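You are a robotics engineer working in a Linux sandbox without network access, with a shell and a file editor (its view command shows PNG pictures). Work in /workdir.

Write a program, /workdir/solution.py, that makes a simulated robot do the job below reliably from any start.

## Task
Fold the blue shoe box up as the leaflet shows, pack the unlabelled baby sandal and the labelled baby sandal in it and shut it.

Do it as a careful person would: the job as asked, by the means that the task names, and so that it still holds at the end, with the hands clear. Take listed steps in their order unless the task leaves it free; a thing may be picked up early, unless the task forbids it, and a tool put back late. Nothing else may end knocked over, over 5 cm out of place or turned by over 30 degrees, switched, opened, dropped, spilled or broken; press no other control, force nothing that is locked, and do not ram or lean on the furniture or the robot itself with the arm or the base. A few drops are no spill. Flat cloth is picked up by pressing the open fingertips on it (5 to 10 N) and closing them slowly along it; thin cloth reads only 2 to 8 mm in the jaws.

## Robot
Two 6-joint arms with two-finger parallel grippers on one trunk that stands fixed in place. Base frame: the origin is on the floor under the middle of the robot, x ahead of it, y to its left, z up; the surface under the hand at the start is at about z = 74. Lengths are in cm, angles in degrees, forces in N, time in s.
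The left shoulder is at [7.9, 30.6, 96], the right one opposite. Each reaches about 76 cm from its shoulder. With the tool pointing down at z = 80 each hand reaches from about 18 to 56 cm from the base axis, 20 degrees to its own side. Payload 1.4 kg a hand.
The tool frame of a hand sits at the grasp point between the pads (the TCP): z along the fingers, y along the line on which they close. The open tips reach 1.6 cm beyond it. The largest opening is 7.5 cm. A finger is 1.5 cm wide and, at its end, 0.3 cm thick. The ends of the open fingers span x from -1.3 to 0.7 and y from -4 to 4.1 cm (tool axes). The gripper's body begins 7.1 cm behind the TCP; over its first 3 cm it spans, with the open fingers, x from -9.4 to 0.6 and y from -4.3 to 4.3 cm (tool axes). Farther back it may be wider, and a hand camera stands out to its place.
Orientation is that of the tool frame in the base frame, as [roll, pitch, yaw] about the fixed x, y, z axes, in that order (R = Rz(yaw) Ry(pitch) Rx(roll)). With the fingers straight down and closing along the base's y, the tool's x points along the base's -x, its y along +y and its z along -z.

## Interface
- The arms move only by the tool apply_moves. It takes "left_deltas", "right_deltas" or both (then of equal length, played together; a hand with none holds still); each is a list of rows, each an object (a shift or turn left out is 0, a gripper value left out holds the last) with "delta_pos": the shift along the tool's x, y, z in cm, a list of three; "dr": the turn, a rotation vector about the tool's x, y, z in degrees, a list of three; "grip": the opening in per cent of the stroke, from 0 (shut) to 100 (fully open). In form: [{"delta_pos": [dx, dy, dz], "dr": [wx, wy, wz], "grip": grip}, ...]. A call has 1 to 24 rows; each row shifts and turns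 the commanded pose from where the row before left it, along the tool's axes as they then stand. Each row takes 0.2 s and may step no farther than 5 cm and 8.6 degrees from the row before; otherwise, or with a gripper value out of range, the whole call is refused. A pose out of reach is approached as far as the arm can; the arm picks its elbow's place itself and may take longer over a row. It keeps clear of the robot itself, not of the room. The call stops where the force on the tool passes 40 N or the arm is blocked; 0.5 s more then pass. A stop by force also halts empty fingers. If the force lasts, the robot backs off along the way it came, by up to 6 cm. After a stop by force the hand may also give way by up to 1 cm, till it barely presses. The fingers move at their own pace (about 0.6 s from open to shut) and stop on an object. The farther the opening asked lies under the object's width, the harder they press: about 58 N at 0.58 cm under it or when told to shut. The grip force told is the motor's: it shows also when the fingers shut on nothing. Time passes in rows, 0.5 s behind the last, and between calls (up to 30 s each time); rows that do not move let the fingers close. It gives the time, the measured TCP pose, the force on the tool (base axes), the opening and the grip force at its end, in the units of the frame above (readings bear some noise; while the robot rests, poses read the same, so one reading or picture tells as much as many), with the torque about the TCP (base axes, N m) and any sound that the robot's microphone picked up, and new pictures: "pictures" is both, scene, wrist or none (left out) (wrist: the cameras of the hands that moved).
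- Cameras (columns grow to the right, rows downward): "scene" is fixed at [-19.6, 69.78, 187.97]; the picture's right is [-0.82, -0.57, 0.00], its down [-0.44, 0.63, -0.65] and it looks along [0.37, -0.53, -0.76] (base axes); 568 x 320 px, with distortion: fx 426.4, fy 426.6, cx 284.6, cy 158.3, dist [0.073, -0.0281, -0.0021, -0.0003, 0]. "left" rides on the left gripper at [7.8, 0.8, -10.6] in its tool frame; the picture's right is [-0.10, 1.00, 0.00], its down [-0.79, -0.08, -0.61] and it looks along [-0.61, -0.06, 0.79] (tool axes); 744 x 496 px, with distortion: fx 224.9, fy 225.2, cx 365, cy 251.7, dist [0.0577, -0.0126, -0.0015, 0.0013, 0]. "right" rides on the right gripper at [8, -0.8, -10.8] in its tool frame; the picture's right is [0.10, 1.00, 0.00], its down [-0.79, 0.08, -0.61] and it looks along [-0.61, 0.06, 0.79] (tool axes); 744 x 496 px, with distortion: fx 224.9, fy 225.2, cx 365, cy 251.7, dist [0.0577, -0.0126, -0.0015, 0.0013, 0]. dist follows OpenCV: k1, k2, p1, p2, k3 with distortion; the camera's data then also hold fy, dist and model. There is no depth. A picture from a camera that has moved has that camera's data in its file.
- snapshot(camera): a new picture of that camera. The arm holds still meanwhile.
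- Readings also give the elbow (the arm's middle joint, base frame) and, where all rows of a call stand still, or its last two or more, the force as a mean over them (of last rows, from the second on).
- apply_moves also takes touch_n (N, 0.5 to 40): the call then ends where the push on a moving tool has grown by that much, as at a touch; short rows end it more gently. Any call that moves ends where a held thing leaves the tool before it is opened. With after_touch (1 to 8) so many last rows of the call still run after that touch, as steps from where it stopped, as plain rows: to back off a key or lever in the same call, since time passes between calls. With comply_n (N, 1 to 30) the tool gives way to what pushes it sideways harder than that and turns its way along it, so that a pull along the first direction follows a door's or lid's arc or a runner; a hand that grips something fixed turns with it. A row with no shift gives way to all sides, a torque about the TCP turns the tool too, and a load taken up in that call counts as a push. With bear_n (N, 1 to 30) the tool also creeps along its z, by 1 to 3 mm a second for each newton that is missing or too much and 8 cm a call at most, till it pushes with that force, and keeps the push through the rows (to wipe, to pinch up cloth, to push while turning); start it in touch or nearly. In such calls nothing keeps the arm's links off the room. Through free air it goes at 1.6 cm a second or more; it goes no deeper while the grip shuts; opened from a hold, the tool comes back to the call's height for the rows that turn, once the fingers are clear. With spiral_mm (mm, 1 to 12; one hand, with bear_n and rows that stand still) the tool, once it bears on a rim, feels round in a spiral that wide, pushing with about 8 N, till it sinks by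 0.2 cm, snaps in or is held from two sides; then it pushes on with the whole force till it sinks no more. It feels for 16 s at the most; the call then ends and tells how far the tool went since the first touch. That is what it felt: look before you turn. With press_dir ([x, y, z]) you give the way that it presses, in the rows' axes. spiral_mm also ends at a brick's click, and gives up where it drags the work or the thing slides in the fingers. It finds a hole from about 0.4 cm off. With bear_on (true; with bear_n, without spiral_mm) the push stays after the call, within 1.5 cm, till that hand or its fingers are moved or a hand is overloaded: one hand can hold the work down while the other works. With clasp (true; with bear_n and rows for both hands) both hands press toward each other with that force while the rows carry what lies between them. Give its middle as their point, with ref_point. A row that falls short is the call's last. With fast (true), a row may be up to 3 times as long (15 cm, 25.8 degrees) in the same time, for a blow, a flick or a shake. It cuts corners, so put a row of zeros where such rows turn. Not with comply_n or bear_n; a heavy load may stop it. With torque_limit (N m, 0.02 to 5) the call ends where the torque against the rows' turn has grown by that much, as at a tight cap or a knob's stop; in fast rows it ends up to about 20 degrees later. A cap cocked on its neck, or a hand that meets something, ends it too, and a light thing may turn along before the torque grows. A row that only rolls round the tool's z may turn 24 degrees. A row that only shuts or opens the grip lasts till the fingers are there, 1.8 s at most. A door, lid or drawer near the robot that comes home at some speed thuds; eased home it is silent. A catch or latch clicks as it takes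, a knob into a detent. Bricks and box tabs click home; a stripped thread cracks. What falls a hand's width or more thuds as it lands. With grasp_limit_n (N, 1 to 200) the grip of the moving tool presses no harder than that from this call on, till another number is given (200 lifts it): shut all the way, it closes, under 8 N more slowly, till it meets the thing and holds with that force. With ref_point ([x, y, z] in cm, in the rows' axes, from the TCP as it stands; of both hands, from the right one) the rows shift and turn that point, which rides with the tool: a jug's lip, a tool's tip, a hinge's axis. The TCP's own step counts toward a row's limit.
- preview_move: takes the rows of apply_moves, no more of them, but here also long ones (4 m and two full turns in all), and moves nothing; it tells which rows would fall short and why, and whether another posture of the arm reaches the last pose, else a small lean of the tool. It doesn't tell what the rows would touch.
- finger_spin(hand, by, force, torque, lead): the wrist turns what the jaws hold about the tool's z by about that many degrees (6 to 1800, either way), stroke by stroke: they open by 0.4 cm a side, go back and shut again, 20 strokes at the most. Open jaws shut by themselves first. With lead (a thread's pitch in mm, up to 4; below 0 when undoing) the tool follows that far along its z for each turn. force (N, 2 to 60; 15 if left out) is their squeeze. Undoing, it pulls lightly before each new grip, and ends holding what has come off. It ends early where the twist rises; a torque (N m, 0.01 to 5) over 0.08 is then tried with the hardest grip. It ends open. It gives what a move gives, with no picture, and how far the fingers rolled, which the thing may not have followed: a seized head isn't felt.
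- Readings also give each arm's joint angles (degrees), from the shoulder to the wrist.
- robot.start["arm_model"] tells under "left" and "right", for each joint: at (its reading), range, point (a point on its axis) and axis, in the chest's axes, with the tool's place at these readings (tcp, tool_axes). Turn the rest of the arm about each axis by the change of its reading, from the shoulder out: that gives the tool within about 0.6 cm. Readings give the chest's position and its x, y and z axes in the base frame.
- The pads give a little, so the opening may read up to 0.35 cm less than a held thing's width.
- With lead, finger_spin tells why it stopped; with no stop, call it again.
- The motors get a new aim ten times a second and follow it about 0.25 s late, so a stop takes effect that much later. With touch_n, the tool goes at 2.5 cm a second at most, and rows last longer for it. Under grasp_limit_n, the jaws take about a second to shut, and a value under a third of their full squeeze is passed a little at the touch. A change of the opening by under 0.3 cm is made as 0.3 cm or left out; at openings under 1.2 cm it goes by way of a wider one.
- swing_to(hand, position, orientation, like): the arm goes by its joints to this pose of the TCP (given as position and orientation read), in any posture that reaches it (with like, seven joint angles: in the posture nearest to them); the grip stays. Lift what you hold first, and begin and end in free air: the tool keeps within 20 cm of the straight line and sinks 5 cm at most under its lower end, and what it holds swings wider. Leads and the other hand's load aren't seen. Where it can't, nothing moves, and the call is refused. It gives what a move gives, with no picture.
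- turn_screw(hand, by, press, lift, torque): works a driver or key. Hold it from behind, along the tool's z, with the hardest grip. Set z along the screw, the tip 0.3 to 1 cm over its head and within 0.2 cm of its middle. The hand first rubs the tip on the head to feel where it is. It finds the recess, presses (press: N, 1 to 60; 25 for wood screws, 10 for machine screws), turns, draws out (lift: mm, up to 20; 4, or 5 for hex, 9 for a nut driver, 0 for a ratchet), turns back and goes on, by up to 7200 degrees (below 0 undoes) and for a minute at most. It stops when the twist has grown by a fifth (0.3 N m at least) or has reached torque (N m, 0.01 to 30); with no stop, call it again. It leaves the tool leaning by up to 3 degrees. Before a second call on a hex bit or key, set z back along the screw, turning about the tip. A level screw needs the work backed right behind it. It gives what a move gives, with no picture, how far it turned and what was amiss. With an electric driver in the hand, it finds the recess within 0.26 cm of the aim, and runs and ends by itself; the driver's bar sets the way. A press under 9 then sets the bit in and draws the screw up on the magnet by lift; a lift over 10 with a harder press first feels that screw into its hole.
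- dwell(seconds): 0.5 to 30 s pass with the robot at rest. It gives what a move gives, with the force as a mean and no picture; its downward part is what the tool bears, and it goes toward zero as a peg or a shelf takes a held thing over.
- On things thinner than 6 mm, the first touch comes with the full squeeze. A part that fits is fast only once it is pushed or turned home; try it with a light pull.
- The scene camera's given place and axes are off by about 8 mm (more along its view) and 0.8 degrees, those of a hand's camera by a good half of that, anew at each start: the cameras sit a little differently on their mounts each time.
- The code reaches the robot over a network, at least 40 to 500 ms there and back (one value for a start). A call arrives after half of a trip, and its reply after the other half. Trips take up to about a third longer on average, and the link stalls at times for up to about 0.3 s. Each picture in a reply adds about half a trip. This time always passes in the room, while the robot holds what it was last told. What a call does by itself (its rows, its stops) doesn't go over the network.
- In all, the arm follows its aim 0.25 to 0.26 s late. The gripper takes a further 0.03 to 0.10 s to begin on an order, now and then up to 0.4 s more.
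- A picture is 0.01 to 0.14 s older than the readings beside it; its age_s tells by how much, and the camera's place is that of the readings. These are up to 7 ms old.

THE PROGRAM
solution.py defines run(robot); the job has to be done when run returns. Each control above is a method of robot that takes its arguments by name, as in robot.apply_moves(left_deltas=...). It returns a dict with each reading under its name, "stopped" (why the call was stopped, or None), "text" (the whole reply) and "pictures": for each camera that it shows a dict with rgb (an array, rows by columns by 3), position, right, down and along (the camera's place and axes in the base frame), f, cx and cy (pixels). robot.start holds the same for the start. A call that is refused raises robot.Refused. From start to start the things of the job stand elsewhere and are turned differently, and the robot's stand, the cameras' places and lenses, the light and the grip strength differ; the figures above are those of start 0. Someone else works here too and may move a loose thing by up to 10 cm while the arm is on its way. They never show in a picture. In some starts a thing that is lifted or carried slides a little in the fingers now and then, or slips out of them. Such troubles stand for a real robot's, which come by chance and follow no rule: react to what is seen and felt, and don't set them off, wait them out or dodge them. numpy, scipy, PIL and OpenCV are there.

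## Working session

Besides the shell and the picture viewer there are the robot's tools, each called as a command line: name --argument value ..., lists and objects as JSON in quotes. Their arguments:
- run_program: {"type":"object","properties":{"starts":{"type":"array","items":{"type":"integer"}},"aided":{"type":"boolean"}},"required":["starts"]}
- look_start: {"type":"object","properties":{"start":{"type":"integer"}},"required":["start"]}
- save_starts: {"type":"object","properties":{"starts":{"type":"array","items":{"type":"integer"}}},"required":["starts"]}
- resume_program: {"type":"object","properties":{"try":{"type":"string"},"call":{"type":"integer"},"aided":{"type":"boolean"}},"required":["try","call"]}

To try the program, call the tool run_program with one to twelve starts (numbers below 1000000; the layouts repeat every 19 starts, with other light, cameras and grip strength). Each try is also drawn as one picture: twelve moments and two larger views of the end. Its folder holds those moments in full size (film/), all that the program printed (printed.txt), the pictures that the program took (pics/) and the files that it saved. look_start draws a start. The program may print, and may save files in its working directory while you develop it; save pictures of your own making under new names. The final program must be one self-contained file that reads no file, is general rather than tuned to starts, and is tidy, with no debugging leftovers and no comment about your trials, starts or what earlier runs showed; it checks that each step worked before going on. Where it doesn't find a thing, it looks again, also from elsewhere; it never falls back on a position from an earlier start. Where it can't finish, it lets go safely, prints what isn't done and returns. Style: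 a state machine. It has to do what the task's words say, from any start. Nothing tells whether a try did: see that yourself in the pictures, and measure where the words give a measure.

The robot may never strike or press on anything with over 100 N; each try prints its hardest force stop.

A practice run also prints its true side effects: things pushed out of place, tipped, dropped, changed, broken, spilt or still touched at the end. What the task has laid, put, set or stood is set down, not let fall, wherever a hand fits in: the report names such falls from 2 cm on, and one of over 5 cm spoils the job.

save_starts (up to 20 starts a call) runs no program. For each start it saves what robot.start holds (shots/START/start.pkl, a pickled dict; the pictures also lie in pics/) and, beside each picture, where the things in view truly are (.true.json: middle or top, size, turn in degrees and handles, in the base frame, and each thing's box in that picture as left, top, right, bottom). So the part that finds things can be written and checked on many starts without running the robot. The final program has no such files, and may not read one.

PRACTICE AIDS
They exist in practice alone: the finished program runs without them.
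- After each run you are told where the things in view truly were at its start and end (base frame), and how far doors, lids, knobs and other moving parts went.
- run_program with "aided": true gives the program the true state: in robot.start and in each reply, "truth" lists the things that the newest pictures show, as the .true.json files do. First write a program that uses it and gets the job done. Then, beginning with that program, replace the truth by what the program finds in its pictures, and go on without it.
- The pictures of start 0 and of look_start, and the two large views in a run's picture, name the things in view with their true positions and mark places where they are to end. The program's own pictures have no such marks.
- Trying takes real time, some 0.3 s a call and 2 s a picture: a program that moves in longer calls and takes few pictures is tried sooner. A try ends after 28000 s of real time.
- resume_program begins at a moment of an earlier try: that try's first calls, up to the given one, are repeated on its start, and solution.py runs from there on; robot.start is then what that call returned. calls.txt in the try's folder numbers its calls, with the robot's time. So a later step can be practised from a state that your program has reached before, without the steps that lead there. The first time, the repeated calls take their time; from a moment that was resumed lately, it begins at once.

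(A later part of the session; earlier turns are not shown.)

run_program --starts '[380,382,383,386,391,392,393,394,395,396,397,398]'

```text
start 380: the program ran to its end; ended at 926 s after 414 calls; force stops 0; side effects: none; picture: runs/103_start380/film.png
truly, at the start (base frame, cm): blue shoe box middle [31.4, -10.7, 74.1], turned 16.0 degrees; unlabelled baby sandal middle [35.3, 29.6, 76.6], turned 50.0 degrees; blue shoe box inside top [31.4, -10.6, 74.2], turned 16.0 degrees; labelled baby sandal middle [31.6, -47.9, 76.6], turned -98.0 degrees; folded child t-shirt middle [35.1, 55.8, 79.1], turned -90.0 degrees; folded child t-shirt middle [35.3, 56.5, 77.1], turned -89.0 degrees; folded child t-shirt middle [34.1, 55.9, 75.0], turned -91.0 degrees; blue shoe box lid flap middle [21.5, 23.7, 74.1], turned to 0.0 degrees (shut 90.0, open 0.0); blue shoe box left front ear middle [23.2, -25.3, 74.1], turned to -0.0 degrees (shut 90.0, open 0.0); blue shoe box front wall middle [34.9, -22.6, 74.1], turned to -0.0 degrees (shut 90.0, open 0.0); blue shoe box left side middle [19.9, -14.0, 74.1], turned to -0.0 degrees (shut 90.0, open 0.0); blue shoe box wall top middle [35.9, -26.1, 74.1], turned to -0.0 degrees (shut 90.0, open 0.0); blue shoe box inner wall middle [36.9, -29.5, 74.1], turned to -0.0 degrees (shut 90.0, open 0.0); blue shoe box right lid wing middle [35.0, 16.1, 74.1], turned to 0.0 degrees (shut 90.0, open 0.0); blue shoe box right front ear middle [46.1, -18.7, 74.1], turned to -0.0 degrees (shut 90.0, open 0.0); blue shoe box right side middle [42.9, -7.4, 74.1], turned to -0.0 degrees (shut 90.0, open 0.0)
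truly, at the end (base frame, cm): folded child t-shirt middle [35.1, 55.8, 79.1], turned -90.0 degrees; folded child t-shirt middle [35.3, 56.5, 77.1], turned -89.0 degrees; folded child t-shirt middle [34.1, 55.9, 75.0], turned -91.0 degrees; blue shoe box wall top middle [34.4, -17.5, 80.8], turned to 87.0 degrees (shut 90.0, open 0.0); blue shoe box front wall middle [34.3, -17.7, 77.5], turned to 89.6 degrees (shut 90.0, open 0.0); blue shoe box inner wall middle [34.5, -17.2, 77.5], turned to 92.4 degrees (shut 90.0, open 0.0); blue shoe box lid flap middle [34.7, -16.8, 77.7], turned to 87.4 degrees (shut 90.0, open 0.0); blue shoe box lid middle [38.6, -9.0, 80.7], turned to 92.5 degrees (shut 90.0, open 0.0); blue shoe box right lid wing middle [45.9, -13.1, 78.0], turned to 88.5 degrees (shut 90.0, open 0.0); blue shoe box right side middle [46.1, -13.5, 77.5], turned to 89.4 degrees (shut 90.0, open 0.0); blue shoe box left lid wing middle [31.1, -5.6, 78.0], turned to 88.5 degrees (shut 90.0, open 0.0); blue shoe box left side middle [30.6, -5.7, 77.5], turned to 89.4 degrees (shut 90.0, open 0.0); blue shoe box back wall middle [42.5, -1.4, 77.5], turned to 88.2 degrees (shut 90.0, open 0.0)
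truly, parts that move: blue shoe box lid flap turns from 90 (shut) to 0 (open) degrees: 0 at the start, -5.2 to 116.5 on the way, 87.4 at the end; blue shoe box left front ear turns from 90 (shut) to 0 (open) degrees: -0 at the start, -23.4 to 146.1 on the way, 89.6 at the end; blue shoe box front wall turns from 90 (shut) to 0 (open) degrees: -0 at the start, -1.4 to 91.2 on the way, 89.6 at the end; blue shoe box left side turns from 90 (shut) to 0 (open) degrees: -0 at the start, -0 to 146.2 on the way, 89.4 at the end; blue shoe box wall top turns from 90 (shut) to 0 (open) degrees: -0 at the start, -0 to 90.8 on the way, 87 at the end; blue shoe box inner wall turns from 90 (shut) to 0 (open) degrees: -0 at the start, -0 to 124.2 on the way, 92.4 at the end; blue shoe box right lid wing turns from 90 (shut) to 0 (open) degrees: 0 at the start, 0 to 145.7 on the way, 88.5 at the end; blue shoe box right front ear turns from 90 (shut) to 0 (open) degrees: -0 at the start, -23.6 to 141.3 on the way, 89.6 at the end
The sandals are packed and the box is shut.

start 382: the program ran to its end; ended at 921 s after 417 calls; force stops 0; side effects: none; picture: runs/103_start382/film.png
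truly, at the start (base frame, cm): blue shoe box middle [51.6, -4.5, 74.1], turned 162.0 degrees; unlabelled baby sandal middle [55.6, 26.7, 76.6], turned 70.0 degrees; blue shoe box inside top [51.6, -4.7, 74.2], turned 162.0 degrees; labelled baby sandal middle [35.8, -53.9, 76.6], turned -31.0 degrees; folded child t-shirt middle [45.1, 55.8, 79.1], turned -90.0 degrees; folded child t-shirt middle [45.3, 56.5, 77.1], turned -89.0 degrees; folded child t-shirt middle [44.1, 55.9, 75.0], turned -91.0 degrees; blue shoe box lid flap middle [40.7, -38.7, 74.1], turned to 0.0 degrees (shut 90.0, open 0.0); tape dispenser middle [3.0, -78.0, 99.6], turned -160.0 degrees; blue shoe box right lid wing middle [33.7, -24.8, 74.1], turned to 0.0 degrees (shut 90.0, open 0.0); blue shoe box lid middle [44.2, -27.7, 74.1], turned to -0.0 degrees (shut 90.0, open 0.0); blue shoe box left lid wing middle [54.4, -31.4, 74.1], turned to -0.0 degrees (shut 90.0, open 0.0); blue shoe box right front ear middle [43.8, 10.3, 74.1], turned to -0.0 degrees (shut 90.0, open 0.0); marker pen middle [-15.0, -70.0, 96.9], turned -70.0 degrees
truly, at the end (base frame, cm): blue shoe box middle [37.2, 10.3, 74.1], turned -153.0 degrees; unlabelled baby sandal middle [39.6, 6.8, 76.9], turned 120.0 degrees; labelled baby sandal middle [35.7, 13.6, 76.9], turned 116.0 degrees; blue shoe box wall top middle [33.3, 18.2, 80.8], turned to 87.0 degrees (shut 90.0, open 0.0); folded child t-shirt middle [45.1, 55.8, 79.1], turned -90.0 degrees; blue shoe box front wall middle [33.1, 18.5, 77.5], turned to 89.6 degrees (shut 90.0, open 0.0); blue shoe box lid flap middle [33.6, 17.6, 77.6], turned to 87.8 degrees (shut 90.0, open 0.0); folded child t-shirt middle [45.3, 56.5, 77.1], turned -89.0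 degrees; folded child t-shirt middle [44.1, 55.9, 75.0], turned -91.0 degrees; blue shoe box lid middle [37.5, 9.8, 80.6], turned to 92.3 degrees (shut 90.0, open 0.0); blue shoe box left lid wing middle [44.7, 13.9, 78.0], turned to 88.5 degrees (shut 90.0, open 0.0); blue shoe box left side middle [45.0, 14.2, 77.5], turned to 89.3 degrees (shut 90.0, open 0.0); blue shoe box right lid wing middle [29.9, 6.4, 78.0], turned to 88.5 degrees (shut 90.0, open 0.0); blue shoe box right side middle [29.5, 6.4, 77.5], turned to 89.3 degrees (shut 90.0, open 0.0); blue shoe box left back ear middle [46.3, 5.1, 77.5], turned to 89.6 degrees (shut 90.0, open 0.0); blue shoe box back wall middle [41.4, 2.2, 77.5], turned to 88.7 degrees (shut 90.0, open 0.0)
truly, parts that move: blue shoe box lid flap turns from 90 (shut) to 0 (open) degrees: 0 at the start, -5 to 118.9 on the way, 87.8 at the end; blue shoe box right lid wing turns from 90 (shut) to 0 (open) degrees: 0 at the start, 0 to 146.1 on the way, 88.5 at the end; blue shoe box lid turns from 90 (shut) to 0 (open) degrees: -0 at the start, -2 to 92.3 on the way, 92.3 at the end; blue shoe box left lid wing turns from 90 (shut) to 0 (open) degrees: -0 at the start, -0 to 146.7 on the way, 88.5 at the end; blue shoe box right front ear turns from 90 (shut) to 0 (open) degrees: -0 at the start, -12.6 to 145.6 on the way, 89.6 at the end; blue shoe box inner wall turns from 90 (shut) to 0 (open) degrees: 0 at the start, 0 to 124.1 on the way, 92.4 at the end; blue shoe box wall top turns from 90 (shut) to 0 (open) degrees: -0 at the start, -0 to 90.3 on the way, 87 at the end; blue shoe box right back ear turns from 90 (shut) to 0 (open) degrees: 0 at the start, -12.6 to 146.3 on the way, 89.6 at the end
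packing the sandals: the fingers landed on a sandal
The sandals are packed and the box is shut.

start 383: the program ran to its end; ended at 1102 s after 408 calls; force stops 0; side effects: none; picture: runs/103_start383/film.png
truly, at the start (base frame, cm): blue shoe box middle [51.7, -16.1, 74.1], turned 18.0 degrees; unlabelled baby sandal middle [40.7, 33.8, 76.6], turned -51.0 degrees; blue shoe box inside top [51.6, -16.0, 74.2], turned 18.0 degrees; labelled baby sandal middle [46.1, -45.6, 76.6], turned 119.0 degrees; blue shoe box left side middle [40.3, -19.9, 74.1], turned to -0.0 degrees (shut 90.0, open 0.0); folded child t-shirt middle [50.1, 60.8, 79.1], turned -90.0 degrees; blue shoe box left front ear middle [44.0, -31.0, 74.1], turned to -0.0 degrees (shut 90.0, open 0.0); folded child t-shirt middle [50.3, 61.5, 77.1], turned -89.0 degrees; blue shoe box left back ear middle [36.7, -8.7, 74.1], turned to 0.0 degrees (shut 90.0, open 0.0); folded child t-shirt middle [49.1, 60.9, 75.0], turned -91.0 degrees; blue shoe box front wall middle [55.6, -27.9, 74.1], turned to -0.0 degrees (shut 90.0, open 0.0); blue shoe box back wall middle [47.8, -4.3, 74.1], turned to -0.0 degrees (shut 90.0, open 0.0); blue shoe box wall top middle [56.7, -31.3, 74.1], turned to -0.0 degrees (shut 90.0, open 0.0); blue shoe box lid flap middle [40.4, 17.9, 74.1], turned to 0.0 degrees (shut 90.0, open 0.0); blue shoe box left lid wing middle [33.6, 4.0, 74.1], turned to 0.0 degrees (shut 90.0, open 0.0); blue shoe box inner wall middle [57.8, -34.7, 74.1], turned to -0.0 degrees (shut 90.0, open 0.0)
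truly, at the end (base frame, cm): blue shoe box wall top middle [35.3, -17.5, 80.8], turned to 86.4 degrees (shut 90.0, open 0.0); blue shoe box front wall middle [35.2, -17.7, 77.5], turned to 89.6 degrees (shut 90.0, open 0.0); blue shoe box inner wall middle [35.4, -17.2, 77.5], turned to 93.0 degrees (shut 90.0, open 0.0); folded child t-shirt middle [50.1, 60.8, 79.1], turned -90.0 degrees; folded child t-shirt middle [50.3, 61.5, 77.1], turned -89.0 degrees; folded child t-shirt middle [49.1, 60.9, 75.0], turned -91.0 degrees; blue shoe box lid middle [39.4, -9.0, 80.6], turned to 92.8 degrees (shut 90.0, open 0.0); blue shoe box right lid wing middle [46.7, -13.0, 78.0], turned to 88.5 degrees (shut 90.0, open 0.0); blue shoe box right side middle [46.9, -13.3, 77.5], turned to 89.4 degrees (shut 90.0, open 0.0); blue shoe box left lid wing middle [31.8, -5.7, 78.0], turned to 88.5 degrees (shut 90.0, open 0.0); blue shoe box left side middle [31.3, -5.8, 77.5], turned to 89.4 degrees (shut 90.0, open 0.0); blue shoe box back wall middle [43.1, -1.3, 77.5], turned to 88.4 degrees (shut 90.0, open 0.0)
truly, parts that move: blue shoe box left side turns from 90 (shut) to 0 (open) degrees: -0 at the start, -4.1 to 149.3 on the way, 89.4 at the end; blue shoe box left front ear turns from 90 (shut) to 0 (open) degrees: -0 at the start, -31.1 to 147 on the way, 89.6 at the end; blue shoe box left back ear turns from 90 (shut) to 0 (open) degrees: 0 at the start, -31 to 146 on the way, 90 at the end; blue shoe box front wall turns from 90 (shut) to 0 (open) degrees: -0 at the start, -1.7 to 91.3 on the way, 89.6 at the end; blue shoe box back wall turns from 90 (shut) to 0 (open) degrees: -0 at the start, -0 to 90.4 on the way, 88.4 at the end; blue shoe box wall top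 turns from 90 (shut) to 0 (open) degrees: -0 at the start, -0 to 89.8 on the way, 86.4 at the end; blue shoe box lid flap turns from 90 (shut) to 0 (open) degrees: 0 at the start, -5.8 to 117.3 on the way, 87.2 at the end; blue shoe box left lid wing turns from 90 (shut) to 0 (open) degrees: 0 at the start, 0 to 145.5 on the way, 88.5 at the end
The sandals are packed and the box is shut.

start 386: the program ran to its end; ended at 983 s after 410 calls; force stops 0; side effects: none; picture: runs/103_start386/film.png
truly, at the start (base frame, cm): blue shoe box middle [38.1, -13.6, 74.1], turned -28.0 degrees; unlabelled baby sandal middle [48.8, 32.5, 76.6], turned -41.0 degrees; blue shoe box inside top [38.2, -13.5, 74.2], turned -28.0 degrees; labelled baby sandal middle [43.8, -46.7, 76.6], turned -117.0 degrees; folded child t-shirt middle [40.1, 60.8, 79.1], turned -90.0 degrees; folded child t-shirt middle [40.3, 61.5, 77.1], turned -89.0 degrees; folded child t-shirt middle [39.1, 60.9, 75.0], turned -91.0 degrees; blue shoe box inner wall middle [29.0, -30.9, 74.1], turned to -0.0 degrees (shut 90.0, open 0.0); blue shoe box left lid wing middle [40.0, 13.4, 74.1], turned to -0.0 degrees (shut 90.0, open 0.0); blue shoe box wall top middle [30.7, -27.8, 74.1], turned to -0.0 degrees (shut 90.0, open 0.0); blue shoe box lid flap middle [54.8, 18.1, 74.1], turned to 0.0 degrees (shut 90.0, open 0.0); blue shoe box right front ear middle [43.2, -29.5, 74.1], turned to -0.0 degrees (shut 90.0, open 0.0); blue shoe box front wall middle [32.4, -24.6, 74.1], turned to -0.0 degrees (shut 90.0, open 0.0); blue shoe box lid middle [49.4, 8.0, 74.1], turned to -0.0 degrees (shut 90.0, open 0.0); blue shoe box left back ear middle [33.0, 2.3, 74.1], turned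 to 0.0 degrees (shut 90.0, open 0.0)
truly, at the end (base frame, cm): blue shoe box wall top middle [34.5, -18.1, 80.8], turned to 85.9 degrees (shut 90.0, open 0.0); folded child t-shirt middle [40.1, 60.8, 79.1], turned -90.0 degrees; blue shoe box front wall middle [34.3, -18.3, 77.5], turned to 89.6 degrees (shut 90.0, open 0.0); blue shoe box inner wall middle [34.6, -17.8, 77.5], turned to 93.5 degrees (shut 90.0, open 0.0); blue shoe box lid flap middle [34.8, -17.4, 77.8], turned to 87.9 degrees (shut 90.0, open 0.0); folded child t-shirt middle [40.3, 61.5, 77.1], turned -89.0 degrees; folded child t-shirt middle [39.1, 60.9, 75.0], turned -91.0 degrees; blue shoe box lid middle [39.2, -9.9, 80.7], turned to 92.0 degrees (shut 90.0, open 0.0); blue shoe box right lid wing middle [46.2, -14.4, 78.1], turned to 88.5 degrees (shut 90.0, open 0.0); blue shoe box right side middle [46.4, -14.8, 77.5], turned to 89.3 degrees (shut 90.0, open 0.0); blue shoe box left lid wing middle [31.8, -6.1, 78.1], turned to 88.5 degrees (shut 90.0, open 0.0); blue shoe box left side middle [31.4, -6.1, 77.5], turned to 89.3 degrees (shut 90.0, open 0.0); blue shoe box back wall middle [43.4, -2.5, 77.5], turned to 88.3 degrees (shut 90.0, open 0.0)
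truly, parts that move: blue shoe box inner wall turns from 90 (shut) to 0 (open) degrees: -0 at the start, -0 to 124.1 on the way, 93.5 at the end; blue shoe box left lid wing turns from 90 (shut) to 0 (open) degrees: -0 at the start, -0.1 to 145.8 on the way, 88.5 at the end; blue shoe box wall top turns from 90 (shut) to 0 (open) degrees: -0 at the start, -0 to 89.7 on the way, 85.9 at the end; blue shoe box lid flap turns from 90 (shut) to 0 (open) degrees: 0 at the start, -4.9 to 117 on the way, 87.9 at the end; blue shoe box right front ear turns from 90 (shut) to 0 (open) degrees: -0 at the start, -27.7 to 142.7 on the way, 89.6 at the end; blue shoe box front wall turns from 90 (shut) to 0 (open) degrees: -0 at the start, -1 to 91.2 on the way, 89.6 at the end; blue shoe box lid turns from 90 (shut) to 0 (open) degrees: -0 at the start, -2.3 to 92 on the way, 92 at the end; blue shoe box left back ear turns from 90 (shut) to 0 (open) degrees: 0 at the start, -23.4 to 147.3 on the way, 89.8 at the end
The sandals are packed and the box is shut.

start 391: the program ran to its end; ended at 1086 s after 457 calls; force stops 2, the hardest at 40 N; side effects: none; picture: runs/103_start391/film.png
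truly, at the start (base frame, cm): blue shoe box middle [44.5, -17.8, 74.1], turned 14.0 degrees; unlabelled baby sandal middle [51.3, 25.2, 76.6], turned 98.0 degrees; blue shoe box inside top [44.5, -17.6, 74.2], turned 14.0 degrees; labelled baby sandal middle [43.7, -53.9, 76.6], turned 16.0 degrees; folded child t-shirt middle [40.1, 50.8, 79.1], turned -90.0 degrees; folded child t-shirt middle [40.3, 51.5, 77.1], turned -89.0 degrees; blue shoe box left front ear middle [35.7, -32.0, 74.1], turned to -0.0 degrees (shut 90.0, open 0.0); folded child t-shirt middle [39.1, 50.9, 75.0], turned -91.0 degrees; blue shoe box left side middle [32.9, -20.6, 74.1], turned to -0.0 degrees (shut 90.0, open 0.0); blue shoe box front wall middle [47.5, -29.8, 74.1], turned to -0.0 degrees (shut 90.0, open 0.0); blue shoe box wall top middle [48.3, -33.3, 74.1], turned to -0.0 degrees (shut 90.0, open 0.0); blue shoe box inner wall middle [49.2, -36.8, 74.1], turned to -0.0 degrees (shut 90.0, open 0.0); blue shoe box lid flap middle [36.0, 17.1, 74.1], turned to 0.0 degrees (shut 90.0, open 0.0); blue shoe box left back ear middle [30.1, -9.2, 74.1], turned to 0.0 degrees (shut 90.0, open 0.0); blue shoe box right front ear middle [58.9, -26.3, 74.1], turned to -0.0 degrees (shut 90.0, open 0.0); blue shoe box back wall middle [41.6, -5.7, 74.1], turned to -0.0 degrees (shut 90.0, open 0.0)
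truly, at the end (base frame, cm): folded child t-shirt middle [40.1, 50.8, 79.1], turned -90.0 degrees; blue shoe box wall top middle [33.9, -16.3, 80.8], turned to 90.8 degrees (shut 90.0, open 0.0); blue shoe box front wall middle [33.7, -16.6, 77.5], turned to 89.6 degrees (shut 90.0, open 0.0); blue shoe box inner wall middle [34.0, -16.0, 77.5], turned to 88.6 degrees (shut 90.0, open 0.0); blue shoe box lid middle [38.2, -7.9, 80.5], turned to 93.4 degrees (shut 90.0, open 0.0); blue shoe box right side middle [45.6, -12.4, 77.5], turned to 89.5 degrees (shut 90.0, open 0.0); blue shoe box right lid wing middle [45.4, -12.0, 77.9], turned to 88.5 degrees (shut 90.0, open 0.0); blue shoe box left lid wing middle [30.6, -4.5, 77.9], turned to 88.5 degrees (shut 90.0, open 0.0); blue shoe box left side middle [30.2, -4.6, 77.5], turned to 89.5 degrees (shut 90.0, open 0.0); blue shoe box back wall middle [42.0, -0.3, 77.5], turned to 88.2 degrees (shut 90.0, open 0.0)
truly, parts that move: blue shoe box left front ear turns from 90 (shut) to 0 (open) degrees: -0 at the start, -48.9 to 146.1 on the way, 89.6 at the end; blue shoe box left side turns from 90 (shut) to 0 (open) degrees: -0 at the start, -0 to 153.6 on the way, 89.5 at the end; blue shoe box front wall turns from 90 (shut) to 0 (open) degrees: -0 at the start, -0.6 to 90.6 on the way, 89.6 at the end; blue shoe box wall top turns from 90 (shut) to 0 (open) degrees: -0 at the start, -0 to 99.4 on the way, 90.8 at the end; blue shoe box inner wall turns from 90 (shut) to 0 (open) degrees: -0 at the start, -0 to 109.8 on the way, 88.6 at the end; blue shoe box lid flap turns from 90 (shut) to 0 (open) degrees: 0 at the start, -4.8 to 117.7 on the way, 86.5 at the end; blue shoe box left back ear turns from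 90 (shut) to 0 (open) degrees: 0 at the start, -48.8 to 146.6 on the way, 89.6 at the end; blue shoe box right front ear turns from 90 (shut) to 0 (open) degrees: -0 at the start, -27.7 to 145.2 on the way, 89.6 at the end
turning the ears in: stopped in row 14 (left hand): the force on the tool passed its limit at 40 N (the readings are from after the stop); the commanded pose is now the measured one
The sandals are packed and the box is shut.

start 392: the program ran to its end; ended at 970 s after 427 calls; force stops 0; side effects: none; picture: runs/103_start392/film.png
truly, at the start (base frame, cm): blue shoe box middle [44.3, -12.2, 74.1], turned -9.0 degrees; unlabelled baby sandal middle [46.5, 33.6, 76.6], turned -70.0 degrees; blue shoe box inside top [44.4, -12.0, 74.2], turned -9.0 degrees; labelled baby sandal middle [64.2, -45.3, 76.6], turned -14.0 degrees; folded child t-shirt middle [45.1, 60.8, 79.1], turned -90.0 degrees; folded child t-shirt middle [45.3, 61.5, 77.1], turned -89.0 degrees; folded child t-shirt middle [44.1, 60.9, 75.0], turned -91.0 degrees; tape dispenser middle [3.0, -73.0, 99.6], turned -160.0 degrees; blue shoe box lid flap middle [49.7, 23.3, 74.1], turned to 0.0 degrees (shut 90.0, open 0.0); blue shoe box inner wall middle [41.4, -31.6, 74.1], turned to -0.0 degrees (shut 90.0, open 0.0); blue shoe box wall top middle [42.0, -28.0, 74.1], turned to -0.0 degrees (shut 90.0, open 0.0); blue shoe box left lid wing middle [37.3, 13.9, 74.1], turned to -0.0 degrees (shut 90.0, open 0.0); blue shoe box left front ear middle [30.8, -22.0, 74.1], turned to -0.0 degrees (shut 90.0, open 0.0); blue shoe box front wall middle [42.5, -24.5, 74.1], turned to -0.0 degrees (shut 90.0, open 0.0); blue shoe box lid middle [48.0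, 11.9, 74.1], turned to -0.0 degrees (shut 90.0, open 0.0); marker pen middle [-15.0, -65.0, 96.9], turned -70.0 degrees
truly, at the end (base frame, cm): blue shoe box wall top middle [35.9, -17.1, 80.8], turned to 84.7 degrees (shut 90.0, open 0.0); blue shoe box front wall middle [35.7, -17.3, 77.5], turned to 89.6 degrees (shut 90.0, open 0.0); blue shoe box inner wall middle [36.0, -16.8, 77.5], turned to 94.7 degrees (shut 90.0, open 0.0); folded child t-shirt middle [45.1, 60.8, 79.1], turned -90.0 degrees; blue shoe box lid middle [39.9, -8.6, 80.5], turned to 93.1 degrees (shut 90.0, open 0.0); blue shoe box right side middle [47.5, -12.9, 77.5], turned to 89.5 degrees (shut 90.0, open 0.0); blue shoe box right lid wing middle [47.3, -12.5, 77.9], turned to 88.5 degrees (shut 90.0, open 0.0); blue shoe box left lid wing middle [32.3, -5.3, 77.9], turned to 88.5 degrees (shut 90.0, open 0.0); blue shoe box left side middle [31.9, -5.4, 77.5], turned to 89.5 degrees (shut 90.0, open 0.0); blue shoe box back wall middle [43.6, -0.9, 77.5], turned to 88.7 degrees (shut 90.0, open 0.0); tape dispenser middle [3.0, -73.0, 99.6], turned -160.0 degrees
truly, parts that move: blue shoe box lid flap turns from 90 (shut) to 0 (open) degrees: 0 at the start, -5 to 117 on the way, 86.9 at the end; blue shoe box inner wall turns from 90 (shut) to 0 (open) degrees: -0 at the start, -0.1 to 123.9 on the way, 94.7 at the end; blue shoe box wall top turns from 90 (shut) to 0 (open) degrees: -0 at the start, -0 to 88.3 on the way, 84.7 at the end; blue shoe box left lid wing turns from 90 (shut) to 0 (open) degrees: -0 at the start, -0 to 146.2 on the way, 88.5 at the end; blue shoe box left front ear turns from 90 (shut) to 0 (open) degrees: -0 at the start, -21.1 to 146.6 on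 the way, 89.6 at the end; blue shoe box front wall turns from 90 (shut) to 0 (open) degrees: -0 at the start, -0.6 to 91.4 on the way, 89.6 at the end; blue shoe box lid turns from 90 (shut) to 0 (open) degrees: -0 at the start, -2.2 to 93.1 on the way, 93.1 at the end; blue shoe box left back ear turns from 90 (shut) to 0 (open) degrees: 0 at the start, -21.1 to 147.1 on the way, 90.4 at the end
laying the blank out: no sandal lies well between the jaws
folding the far side up: the far side lies flat again
The sandals are packed and the box is shut.

start 393: the program ran to its end; ended at 1014 s after 407 calls; force stops 0; side effects: none; picture: runs/103_start393/film.png
truly, at the start (base frame, cm): blue shoe box middle [36.5, -8.3, 74.1], turned -9.0 degrees; unlabelled baby sandal middle [31.1, 33.9, 76.6], turned 117.0 degrees; blue shoe box inside top [36.5, -8.1, 74.2], turned -9.0 degrees; labelled baby sandal middle [47.8, -47.5, 76.6], turned -140.0 degrees; folded child t-shirt middle [35.1, 55.8, 79.1], turned -90.0 degrees; folded child t-shirt middle [35.3, 56.5, 77.1], turned -89.0 degrees; folded child t-shirt middle [34.1, 55.9, 75.0], turned -91.0 degrees; blue shoe box left front ear middle [22.9, -18.0, 74.1], turned to -0.0 degrees (shut 90.0, open 0.0); blue shoe box front wall middle [34.6, -20.5, 74.1], turned to -0.0 degrees (shut 90.0, open 0.0); blue shoe box lid flap middle [42.1, 27.2, 74.1], turned to 0.0 degrees (shut 90.0, open 0.0); blue shoe box wall top middle [34.0, -24.1, 74.1], turned to -0.0 degrees (shut 90.0, open 0.0); blue shoe box left side middle [24.7, -6.4, 74.1], turned to -0.0 degrees (shut 90.0, open 0.0); blue shoe box inner wall middle [33.5, -27.6, 74.1], turned to -0.0 degrees (shut 90.0,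 open 0.0); blue shoe box left lid wing middle [29.7, 17.9, 74.1], turned to -0.0 degrees (shut 90.0, open 0.0); blue shoe box right front ear middle [46.5, -21.7, 74.1], turned to -0.0 degrees (shut 90.0, open 0.0); blue shoe box right side middle [48.3, -10.1, 74.1], turned to -0.0 degrees (shut 90.0, open 0.0)
truly, at the end (base frame, cm): folded child t-shirt middle [34.1, 55.9, 75.0], turned -91.0 degrees; blue shoe box wall top middle [35.1, -17.4, 80.8], turned to 86.1 degrees (shut 90.0, open 0.0); blue shoe box front wall middle [35.0, -17.7, 77.5], turned to 89.6 degrees (shut 90.0, open 0.0); blue shoe box inner wall middle [35.3, -17.1, 77.5], turned to 93.3 degrees (shut 90.0, open 0.0); blue shoe box lid middle [39.6, -9.2, 80.5], turned to 93.2 degrees (shut 90.0, open 0.0); blue shoe box right side middle [46.9, -13.8, 77.5], turned to 89.6 degrees (shut 90.0, open 0.0); blue shoe box right lid wing middle [46.7, -13.4, 77.8], turned to 88.5 degrees (shut 90.0, open 0.0); blue shoe box left lid wing middle [32.2, -5.5, 77.8], turned to 88.5 degrees (shut 90.0, open 0.0); blue shoe box left side middle [31.7, -5.5, 77.5], turned to 89.6 degrees (shut 90.0, open 0.0); blue shoe box back wall middle [43.7, -1.7, 77.5], turned to 88.9 degrees (shut 90.0, open 0.0)
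truly, parts that move: blue shoe box left front ear turns from 90 (shut) to 0 (open) degrees: -0 at the start, -9.3 to 146.6 on the way, 89.6 at the end; blue shoe box front wall turns from 90 (shut) to 0 (open) degrees: -0 at the start, -0 to 91.5 on the way, 89.6 at the end; blue shoe box lid flap turns from 90 (shut) to 0 (open) degrees: 0 at the start, -5.7 to 116.8 on the way, 86.8 at the end; blue shoe box wall top turns from 90 (shut) to 0 (open) degrees: -0 at the start, -0 to 89.5 on the way, 86.1 at the end; blue shoe box left side turns from 90 (shut) to 0 (open) degrees: -0 at the start, -0 to 140.9 on the way, 89.6 at the end; blue shoe box inner wall turns from 90 (shut) to 0 (open) degrees: -0 at the start, -0 to 124.2 on the way, 93.3 at the end; blue shoe box left lid wing turns from 90 (shut) to 0 (open) degrees: -0 at the start, -0 to 146.3 on the way, 88.5 at the end; blue shoe box right front ear turns from 90 (shut) to 0 (open) degrees: -0 at the start, -28 to 143.7 on the way, 89.6 at the end
The sandals are packed and the box is shut.

start 394: the program ran to its end; ended at 1029 s after 417 calls; force stops 0; side effects: none; picture: runs/103_start394/film.png
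truly, at the start (base frame, cm): blue shoe box middle [47.0, -9.7, 74.1], turned -3.0 degrees; unlabelled baby sandal middle [56.0, 34.8, 76.6], turned -123.0 degrees; blue shoe box inside top [47.0, -9.6, 74.2], turned -3.0 degrees; labelled baby sandal middle [46.8, -45.1, 76.6], turned 26.0 degrees; folded child t-shirt middle [45.1, 60.8, 79.1], turned -90.0 degrees; tape dispenser middle [3.0, -73.0, 99.6], turned -160.0 degrees; folded child t-shirt middle [45.3, 61.5, 77.1], turned -89.0 degrees; folded child t-shirt middle [44.1, 60.9, 75.0], turned -91.0 degrees; blue shoe box lid flap middle [49.1, 26.1, 74.1], turned to 0.0 degrees (shut 90.0, open 0.0); blue shoe box left lid wing middle [37.6, 15.7, 74.1], turned to -0.0 degrees (shut 90.0, open 0.0); blue shoe box inner wall middle [45.8, -29.2, 74.1], turned to -0.0 degrees (shut 90.0, open 0.0); blue shoe box wall top middle [46.0, -25.7, 74.1], turned to -0.0 degrees (shut 90.0, open 0.0); blue shoe box left front ear middle [34.4, -20.7, 74.1], turned to -0.0 degrees (shut 90.0, open 0.0); blue shoe box lid middle [48.4, 14.6, 74.1], turned to -0.0 degrees (shut 90.0, open 0.0); blue shoe box front wall middle [46.2, -22.1, 74.1], turned to -0.0 degrees (shut 90.0, open 0.0)
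truly, at the end (base frame, cm): blue shoe box wall top middle [35.9, -17.3, 80.8], turned to 87.1 degrees (shut 90.0, open 0.0); blue shoe box front wall middle [35.8, -17.6, 77.5], turned to 89.6 degrees (shut 90.0, open 0.0); blue shoe box inner wall middle [36.0, -17.0, 77.5], turned to 92.3 degrees (shut 90.0, open 0.0); folded child t-shirt middle [45.1, 60.8, 79.1], turned -90.0 degrees; folded child t-shirt middle [45.3, 61.5, 77.1], turned -89.0 degrees; folded child t-shirt middle [44.1, 60.9, 75.0], turned -91.0 degrees; blue shoe box lid middle [40.1, -8.9, 80.6], turned to 93.0 degrees (shut 90.0, open 0.0); blue shoe box right lid wing middle [47.4, -13.0, 77.9], turned to 88.5 degrees (shut 90.0, open 0.0); blue shoe box right side middle [47.6, -13.4, 77.5], turned to 89.5 degrees (shut 90.0, open 0.0); blue shoe box left lid wing middle [32.6, -5.5, 77.9], turned to 88.5 degrees (shut 90.0, open 0.0); blue shoe box left side middle [32.1, -5.6, 77.5], turned to 89.5 degrees (shut 90.0, open 0.0); tape dispenser middle [3.0, -73.0, 99.6], turned -160.0 degrees; blue shoe box back wall middle [44.0, -1.3, 77.5], turned to 88.3 degrees (shut 90.0, open 0.0)
truly, parts that move: blue shoe box lid flap turns from 90 (shut) to 0 (open) degrees: 0 at the start, -5.6 to 117 on the way, 87 at the end; blue shoe box left lid wing turns from 90 (shut) to 0 (open) degrees: -0 at the start, -0 to 146.4 on the way, 88.5 at the end; blue shoe box inner wall turns from 90 (shut) to 0 (open) degrees: -0 at the start, -0 to 124.3 on the way, 92.3 at the end; blue shoe box wall top turns from 90 (shut) to 0 (open) degrees: -0 at the start, -0 to 90.4 on the way, 87.1 at the end; blue shoe box left front ear turns from 90 (shut) to 0 (open) degrees: -0 at the start, -18.9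 to 144 on the way, 89.6 at the end; blue shoe box lid turns from 90 (shut) to 0 (open) degrees: -0 at the start, -5.9 to 93 on the way, 93 at the end; blue shoe box front wall turns from 90 (shut) to 0 (open) degrees: -0 at the start, -0.8 to 92.4 on the way, 89.6 at the end; blue shoe box left back ear turns from 90 (shut) to 0 (open) degrees: 0 at the start, -18.8 to 146.7 on the way, 89.8 at the end
folding the far side up: the far side lies flat again
The sandals are packed and the box is shut.

start 395: the program ran to its end; ended at 960 s after 382 calls; force stops 0; side effects: none; picture: runs/103_start395/film.png
truly, at the start (base frame, cm): blue shoe box middle [36.0, -11.9, 74.1], turned 2.0 degrees; unlabelled baby sandal middle [31.0, 37.4, 76.6], turned -78.0 degrees; blue shoe box inside top [36.0, -11.7, 74.2], turned 2.0 degrees; labelled baby sandal middle [30.4, -47.1, 76.6], turned 114.0 degrees; folded child t-shirt middle [35.1, 60.8, 79.1], turned -90.0 degrees; blue shoe box front wall middle [36.5, -24.3, 74.1], turned to -0.0 degrees (shut 90.0, open 0.0); blue shoe box wall top middle [36.6, -27.9, 74.1], turned to -0.0 degrees (shut 90.0, open 0.0); blue shoe box left front ear middle [24.5, -24.1, 74.1], turned to -0.0 degrees (shut 90.0, open 0.0); folded child t-shirt middle [35.3, 61.5, 77.1], turned -89.0 degrees; blue shoe box inner wall middle [36.8, -31.4, 74.1], turned to -0.0 degrees (shut 90.0, open 0.0); folded child t-shirt middle [34.1, 60.9, 75.0], turned -91.0 degrees; blue shoe box left side middle [24.0, -12.4, 74.1], turned to -0.0 degrees (shut 90.0, open 0.0); blue shoe box right front ear middle [48.4, -23.1, 74.1], turned to -0.0 degrees (shut 90.0, open 0.0); blue shoe box lid flap middle [34.5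, 23.9, 74.1], turned to 0.0 degrees (shut 90.0, open 0.0); blue shoe box right side middle [47.9, -11.4, 74.1], turned to -0.0 degrees (shut 90.0, open 0.0); blue shoe box back wall middle [35.5, 0.5, 74.1], turned to -0.0 degrees (shut 90.0, open 0.0)
truly, at the end (base frame, cm): blue shoe box wall top middle [34.2, -19.2, 80.8], turned to 86.8 degrees (shut 90.0, open 0.0); folded child t-shirt middle [35.1, 60.8, 79.1], turned -90.0 degrees; blue shoe box front wall middle [34.0, -19.5, 77.5], turned to 89.6 degrees (shut 90.0, open 0.0); blue shoe box inner wall middle [34.3, -18.9, 77.5], turned to 92.6 degrees (shut 90.0, open 0.0); folded child t-shirt middle [34.1, 60.9, 75.0], turned -91.0 degrees; blue shoe box lid middle [38.3, -10.8, 80.6], turned to 92.4 degrees (shut 90.0, open 0.0); blue shoe box right lid wing middle [45.6, -14.8, 78.0], turned to 88.5 degrees (shut 90.0, open 0.0); blue shoe box right side middle [45.8, -15.1, 77.5], turned to 89.4 degrees (shut 90.0, open 0.0); blue shoe box left lid wing middle [30.7, -7.5, 78.0], turned to 88.5 degrees (shut 90.0, open 0.0); blue shoe box left side middle [30.3, -7.5, 77.5], turned to 89.4 degrees (shut 90.0, open 0.0); blue shoe box back wall middle [42.1, -3.1, 77.5], turned to 88.8 degrees (shut 90.0, open 0.0)
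truly, parts that move: blue shoe box front wall turns from 90 (shut) to 0 (open) degrees: -0 at the start, -1.7 to 91.7 on the way, 89.6 at the end; blue shoe box wall top turns from 90 (shut) to 0 (open) degrees: -0 at the start, -0 to 90.3 on the way, 86.8 at the end; blue shoe box left front ear turns from 90 (shut) to 0 (open) degrees: -0 at the start, -19 to 144.5 on the way, 89.6 at the end; blue shoe box inner wall turns from 90 (shut) to 0 (open) degrees: -0 at the start, -0.1 to 124.2 on the way, 92.6 at the end; blue shoe box left side turns from 90 (shut) to 0 (open) degrees: -0 at the start, -0 to 144.7 on the way, 89.4 at the end; blue shoe box right front ear turns from 90 (shut) to 0 (open) degrees: -0 at the start, -29.8 to 138.8 on the way, 89.6 at the end; blue shoe box lid flap turns from 90 (shut) to 0 (open) degrees: 0 at the start, -4.9 to 117.8 on the way, 87.7 at the end; blue shoe box right side turns from 90 (shut) to 0 (open) degrees: -0 at the start, -0 to 149.1 on the way, 89.4 at the end
The sandals are packed and the box is shut.

start 396: the program ran to its end; ended at 1168 s after 483 calls; force stops 1, the hardest at 40 N; side effects: none; picture: runs/103_start396/film.png
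truly, at the start (base frame, cm): blue shoe box middle [37.5, -17.9, 74.1], turned 24.0 degrees; unlabelled baby sandal middle [44.5, 24.1, 76.6], turned 19.0 degrees; blue shoe box inside top [37.4, -17.8, 74.2], turned 24.0 degrees; labelled baby sandal middle [29.4, -46.9, 76.6], turned 45.0 degrees; folded child t-shirt middle [35.1, 55.8, 79.1], turned -90.0 degrees; blue shoe box left side middle [26.5, -22.8, 74.1], turned to -0.0 degrees (shut 90.0, open 0.0); blue shoe box left front ear middle [31.2, -33.5, 74.1], turned to -0.0 degrees (shut 90.0, open 0.0); folded child t-shirt middle [35.3, 56.5, 77.1], turned -89.0 degrees; folded child t-shirt middle [34.1, 55.9, 75.0], turned -91.0 degrees; blue shoe box front wall middle [42.4, -29.3, 74.1], turned to -0.0 degrees (shut 90.0, open 0.0); blue shoe box wall top middle [43.9, -32.6, 74.1], turned to -0.0 degrees (shut 90.0, open 0.0); blue shoe box left back ear middle [21.8, -12.0, 74.1], turned to 0.0 degrees (shut 90.0, open 0.0); blue shoe box inner wall middle [45.3, -35.9, 74.1], turned to -0.0 degrees (shut 90.0, open 0.0); blue shoe box back wall middle [32.5, -6.6, 74.1], turned to -0.0 degrees (shut 90.0, open 0.0); blue shoe box lid flap middle [23.0, 14.9, 74.1], turned to 0.0 degrees (shut 90.0, open 0.0); blue shoe box right side middle [48.4, -13.1, 74.1], turned to -0.0 degrees (shut 90.0, open 0.0)
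truly, at the end (base frame, cm): folded child t-shirt middle [35.1, 55.8, 79.1], turned -90.0 degrees; folded child t-shirt middle [35.3, 56.5, 77.1], turned -89.0 degrees; folded child t-shirt middle [34.1, 55.9, 75.0], turned -91.0 degrees; blue shoe box wall top middle [33.8, -17.1, 80.8], turned to 87.9 degrees (shut 90.0, open 0.0); blue shoe box front wall middle [33.6, -17.4, 77.5], turned to 89.6 degrees (shut 90.0, open 0.0); blue shoe box inner wall middle [33.9, -16.8, 77.5], turned to 91.4 degrees (shut 90.0, open 0.0); blue shoe box lid middle [37.9, -8.7, 80.5], turned to 93.2 degrees (shut 90.0, open 0.0); blue shoe box right side middle [45.4, -13.0, 77.5], turned to 89.5 degrees (shut 90.0, open 0.0); blue shoe box right lid wing middle [45.2, -12.6, 77.9], turned to 88.5 degrees (shut 90.0, open 0.0); blue shoe box left lid wing middle [30.3, -5.3, 77.9], turned to 88.5 degrees (shut 90.0, open 0.0); blue shoe box left side middle [29.9, -5.4, 77.5], turned to 89.5 degrees (shut 90.0, open 0.0); blue shoe box back wall middle [41.7, -1.0, 77.5], turned to 88.3 degrees (shut 90.0, open 0.0)
truly, parts that move: blue shoe box left side turns from 90 (shut) to 0 (open) degrees: -0 at the start, -0 to 141.8 on the way, 89.5 at the end; blue shoe box left front ear turns from 90 (shut) to 0 (open) degrees: -0 at the start, -11.2 to 146 on the way, 89.6 at the end; blue shoe box front wall turns from 90 (shut) to 0 (open) degrees: -0 at the start, -1.1 to 92.2 on the way, 89.6 at the end; blue shoe box wall top turns from 90 (shut) to 0 (open) degrees: -0 at the start, -0 to 91.6 on the way, 87.9 at the end; blue shoe box left back ear turns from 90 (shut) to 0 (open) degrees: 0 at the start, -11.2 to 147 on the way, 89.8 at the end; blue shoe box inner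 wall turns from 90 (shut) to 0 (open) degrees: -0 at the start, -0 to 124.6 on the way, 91.4 at the end; blue shoe box back wall turns from 90 (shut) to 0 (open) degrees: -0 at the start, -4.1 to 90.4 on the way, 88.3 at the end; blue shoe box lid flap turns from 90 (shut) to 0 (open) degrees: 0 at the start, -4.6 to 117.2 on the way, 86.8 at the end
laying the blank out: stopped in row 3 (right hand): the force on the tool passed its limit at 40 N (the readings are from after the stop); the commanded pose is now the measured one
packing the sandals: no sandal lies well between the jaws
The sandals are packed and the box is shut.

start 397: the program ran to its end; ended at 923 s after 430 calls; force stops 0; side effects: none; picture: runs/103_start397/film.png
truly, at the start (base frame, cm): blue shoe box middle [35.6, -9.0, 74.1], turned -28.0 degrees; unlabelled baby sandal middle [43.7, 37.4, 76.6], turned -112.0 degrees; blue shoe box inside top [35.6, -8.9, 74.2], turned -28.0 degrees; labelled baby sandal middle [40.8, -38.0, 76.6], turned -70.0 degrees; folded child t-shirt middle [40.1, 60.8, 79.1], turned -90.0 degrees; folded child t-shirt middle [40.3, 61.5, 77.1], turned -89.0 degrees; folded child t-shirt middle [39.1, 60.9, 75.0], turned -91.0 degrees; blue shoe box inner wall middle [26.4, -26.4, 74.1], turned to -0.0 degrees (shut 90.0, open 0.0); blue shoe box right front ear middle [40.7, -25.0, 74.1], turned to -0.0 degrees (shut 90.0, open 0.0); blue shoe box wall top middle [28.1, -23.2, 74.1], turned to -0.0 degrees (shut 90.0, open 0.0); blue shoe box left lid wing middle [37.5, 17.9, 74.1], turned to -0.0 degrees (shut 90.0, open 0.0); blue shoe box front wall middle [29.8, -20.0, 74.1], turned to -0.0 degrees (shut 90.0, open 0.0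); blue shoe box lid flap middle [52.3, 22.7, 74.1], turned to 0.0 degrees (shut 90.0, open 0.0)
truly, at the end (base frame, cm): blue shoe box wall top middle [36.3, -16.9, 80.8], turned to 85.1 degrees (shut 90.0, open 0.0); folded child t-shirt middle [40.1, 60.8, 79.1], turned -90.0 degrees; blue shoe box front wall middle [36.1, -17.2, 77.5], turned to 89.6 degrees (shut 90.0, open 0.0); folded child t-shirt middle [40.3, 61.5, 77.1], turned -89.0 degrees; blue shoe box inner wall middle [36.4, -16.6, 77.5], turned to 94.3 degrees (shut 90.0, open 0.0); blue shoe box lid flap middle [36.6, -16.3, 77.6], turned to 87.3 degrees (shut 90.0, open 0.0); folded child t-shirt middle [39.1, 60.9, 75.0], turned -91.0 degrees; blue shoe box lid middle [40.5, -8.5, 80.6], turned to 92.6 degrees (shut 90.0, open 0.0); blue shoe box right lid wing middle [47.7, -12.6, 78.0], turned to 88.5 degrees (shut 90.0, open 0.0); blue shoe box right side middle [47.9, -13.0, 77.5], turned to 89.4 degrees (shut 90.0, open 0.0); blue shoe box left lid wing middle [32.9, -5.1, 78.0], turned to 88.5 degrees (shut 90.0, open 0.0); blue shoe box left side middle [32.4, -5.2, 77.5], turned to 89.4 degrees (shut 90.0, open 0.0); blue shoe box back wall middle [44.3, -0.9, 77.5], turned to 88.2 degrees (shut 90.0, open 0.0)
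truly, parts that move: blue shoe box inner wall turns from 90 (shut) to 0 (open) degrees: -0 at the start, -0 to 123.6 on the way, 94.3 at the end; blue shoe box right front ear turns from 90 (shut) to 0 (open) degrees: -0 at the start, -25.9 to 138.8 on the way, 89.6 at the end; blue shoe box wall top turns from 90 (shut) to 0 (open) degrees: -0 at the start, -0 to 88.5 on the way, 85.1 at the end; blue shoe box left lid wing turns from 90 (shut) to 0 (open) degrees: -0 at the start, -0 to 144.4 on the way, 88.5 at the end; blue shoe box front wall turns from 90 (shut) to 0 (open) degrees: -0 at the start, -2.6 to 91.2 on the way, 89.6 at the end; blue shoe box lid flap turns from 90 (shut) to 0 (open) degrees: 0 at the start, -5 to 117.8 on the way, 87.3 at the end; blue shoe box lid turns from 90 (shut) to 0 (open) degrees: -0 at the start, -2.8 to 92.6 on the way, 92.6 at the end; blue shoe box left back ear turns from 90 (shut) to 0 (open) degrees: 0 at the start, -19.7 to 146 on the way, 89.6 at the end
laying the blank out: no sandal lies well between the jaws
The sandals are packed and the box is shut.

start 398: the program ran to its end; ended at 1264 s after 507 calls; force stops 2, the hardest at 40 N; side effects: none; picture: runs/103_start398/film.png
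truly, at the start (base frame, cm): blue shoe box middle [54.3, -14.0, 74.1], turned 24.0 degrees; unlabelled baby sandal middle [50.0, 33.0, 76.6], turned -122.0 degrees; blue shoe box inside top [54.3, -13.8, 74.2], turned 24.0 degrees; labelled baby sandal middle [42.4, -40.0, 76.6], turned -80.0 degrees; blue shoe box left side middle [43.5, -18.9, 74.1], turned to -0.0 degrees (shut 90.0, open 0.0); blue shoe box left back ear middle [38.6, -8.2, 74.1], turned to 0.0 degrees (shut 90.0, open 0.0); folded child t-shirt middle [50.1, 60.8, 79.1], turned -90.0 degrees; folded child t-shirt middle [50.3, 61.5, 77.1], turned -89.0 degrees; blue shoe box left front ear middle [48.3, -29.6, 74.1], turned to -0.0 degrees (shut 90.0, open 0.0); folded child t-shirt middle [49.1, 60.9, 75.0], turned -91.0 degrees; blue shoe box back wall middle [49.2, -2.7, 74.1], turned to -0.0 degrees (shut 90.0, open 0.0); blue shoe box left lid wing middle [34.2, 4.1, 74.1], turned to 0.0 degrees (shut 90.0, open 0.0); blue shoe box front wall middle [59.5, -25.3, 74.1], turned to -0.0 degrees (shut 90.0, open 0.0); blue shoe box wall top middle [61.0, -28.5, 74.1], turned to -0.0 degrees (shut 90.0, open 0.0); blue shoe box lid flap middle [39.5, 18.7, 74.1], turned to 0.0 degrees (shut 90.0, open 0.0); blue shoe box lid middle [44.3, 8.2, 74.1], turned to -0.0 degrees (shut 90.0, open 0.0)
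truly, at the end (base frame, cm): blue shoe box middle [34.5, -30.0, 74.1], turned -5.0 degrees; unlabelled baby sandal middle [34.8, -25.3, 76.9], turned -96.0 degrees; blue shoe box inside top [34.6, -29.9, 74.2], turned -5.0 degrees; labelled baby sandal middle [34.1, -33.1, 76.9], turned -94.0 degrees; blue shoe box wall top middle [33.9, -38.8, 80.8], turned to 92.7 degrees (shut 90.0, open 0.0); blue shoe box left front ear middle [28.2, -38.3, 77.5], turned to 89.6 degrees (shut 90.0, open 0.0); blue shoe box front wall middle [33.8, -39.1, 77.5], turned to 89.6 degrees (shut 90.0, open 0.0); blue shoe box inner wall middle [33.9, -38.5, 77.5], turned to 86.7 degrees (shut 90.0, open 0.0); blue shoe box left side middle [25.9, -29.3, 77.5], turned to 89.4 degrees (shut 90.0, open 0.0); blue shoe box right side middle [43.2, -30.7, 77.5], turned to 89.5 degrees (shut 90.0, open 0.0); blue shoe box left back ear middle [29.6, -20.7, 77.5], turned to 86.8 degrees (shut 90.0, open 0.0); blue shoe box right back ear middle [41.0, -21.5, 77.5], turned to 86.2 degrees (shut 90.0, open 0.0); blue shoe box back wall middle [35.5, -17.7, 74.3], turned to 2.6 degrees (shut 90.0, open 0.0); folded child t-shirt middle [50.1, 60.8, 79.1], turned -90.0 degrees; folded child t-shirt middle [50.3, 61.5, 77.1], turned -89.0 degrees; folded child t-shirt middle [49.1, 60.9, 75.0], turned -91.0 degrees
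truly, parts that move: blue shoe box left side turns from 90 (shut) to 0 (open) degrees: -0 at the start, -4.5 to 146.7 on the way, 89.4 at the end; blue shoe box left back ear turns from 90 (shut) to 0 (open) degrees: 0 at the start, -24.7 to 145.9 on the way, 86.8 at the end; blue shoe box left front ear turns from 90 (shut) to 0 (open) degrees: -0 at the start, -24.7 to 146.8 on the way, 89.6 at the end; blue shoe box back wall turns from 90 (shut) to 0 (open) degrees: -0 at the start, -0.1 to 89 on the way, 2.6 at the end; blue shoe box left lid wing turns from 90 (shut) to 0 (open) degrees: 0 at the start, 0 to 144.9 on the way, 84.4 at the end; blue shoe box front wall turns from 90 (shut) to 0 (open) degrees: -0 at the start, -0.4 to 90.9 on the way, 89.6 at the end; blue shoe box wall top turns from 90 (shut) to 0 (open) degrees: -0 at the start, -0 to 98.4 on the way, 92.7 at the end; blue shoe box lid flap turns from 90 (shut) to 0 (open) degrees: 0 at the start, -5.6 to 115.2 on the way, 65.7 at the end
shutting the lid: stopped in row 6 (left hand): the force on the tool passed its limit at 40 N (the readings are from after the stop); the commanded pose is now the measured one
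shutting the lid: the box is not where it was
shutting the lid: the box is not where it was
shutting the lid: the box is not where it was
shutting the lid: the box is not where it was
shutting the lid: the box is not where it was
shutting the lid: the right hand cannot reach its goal
Not done: shutting the lid
```

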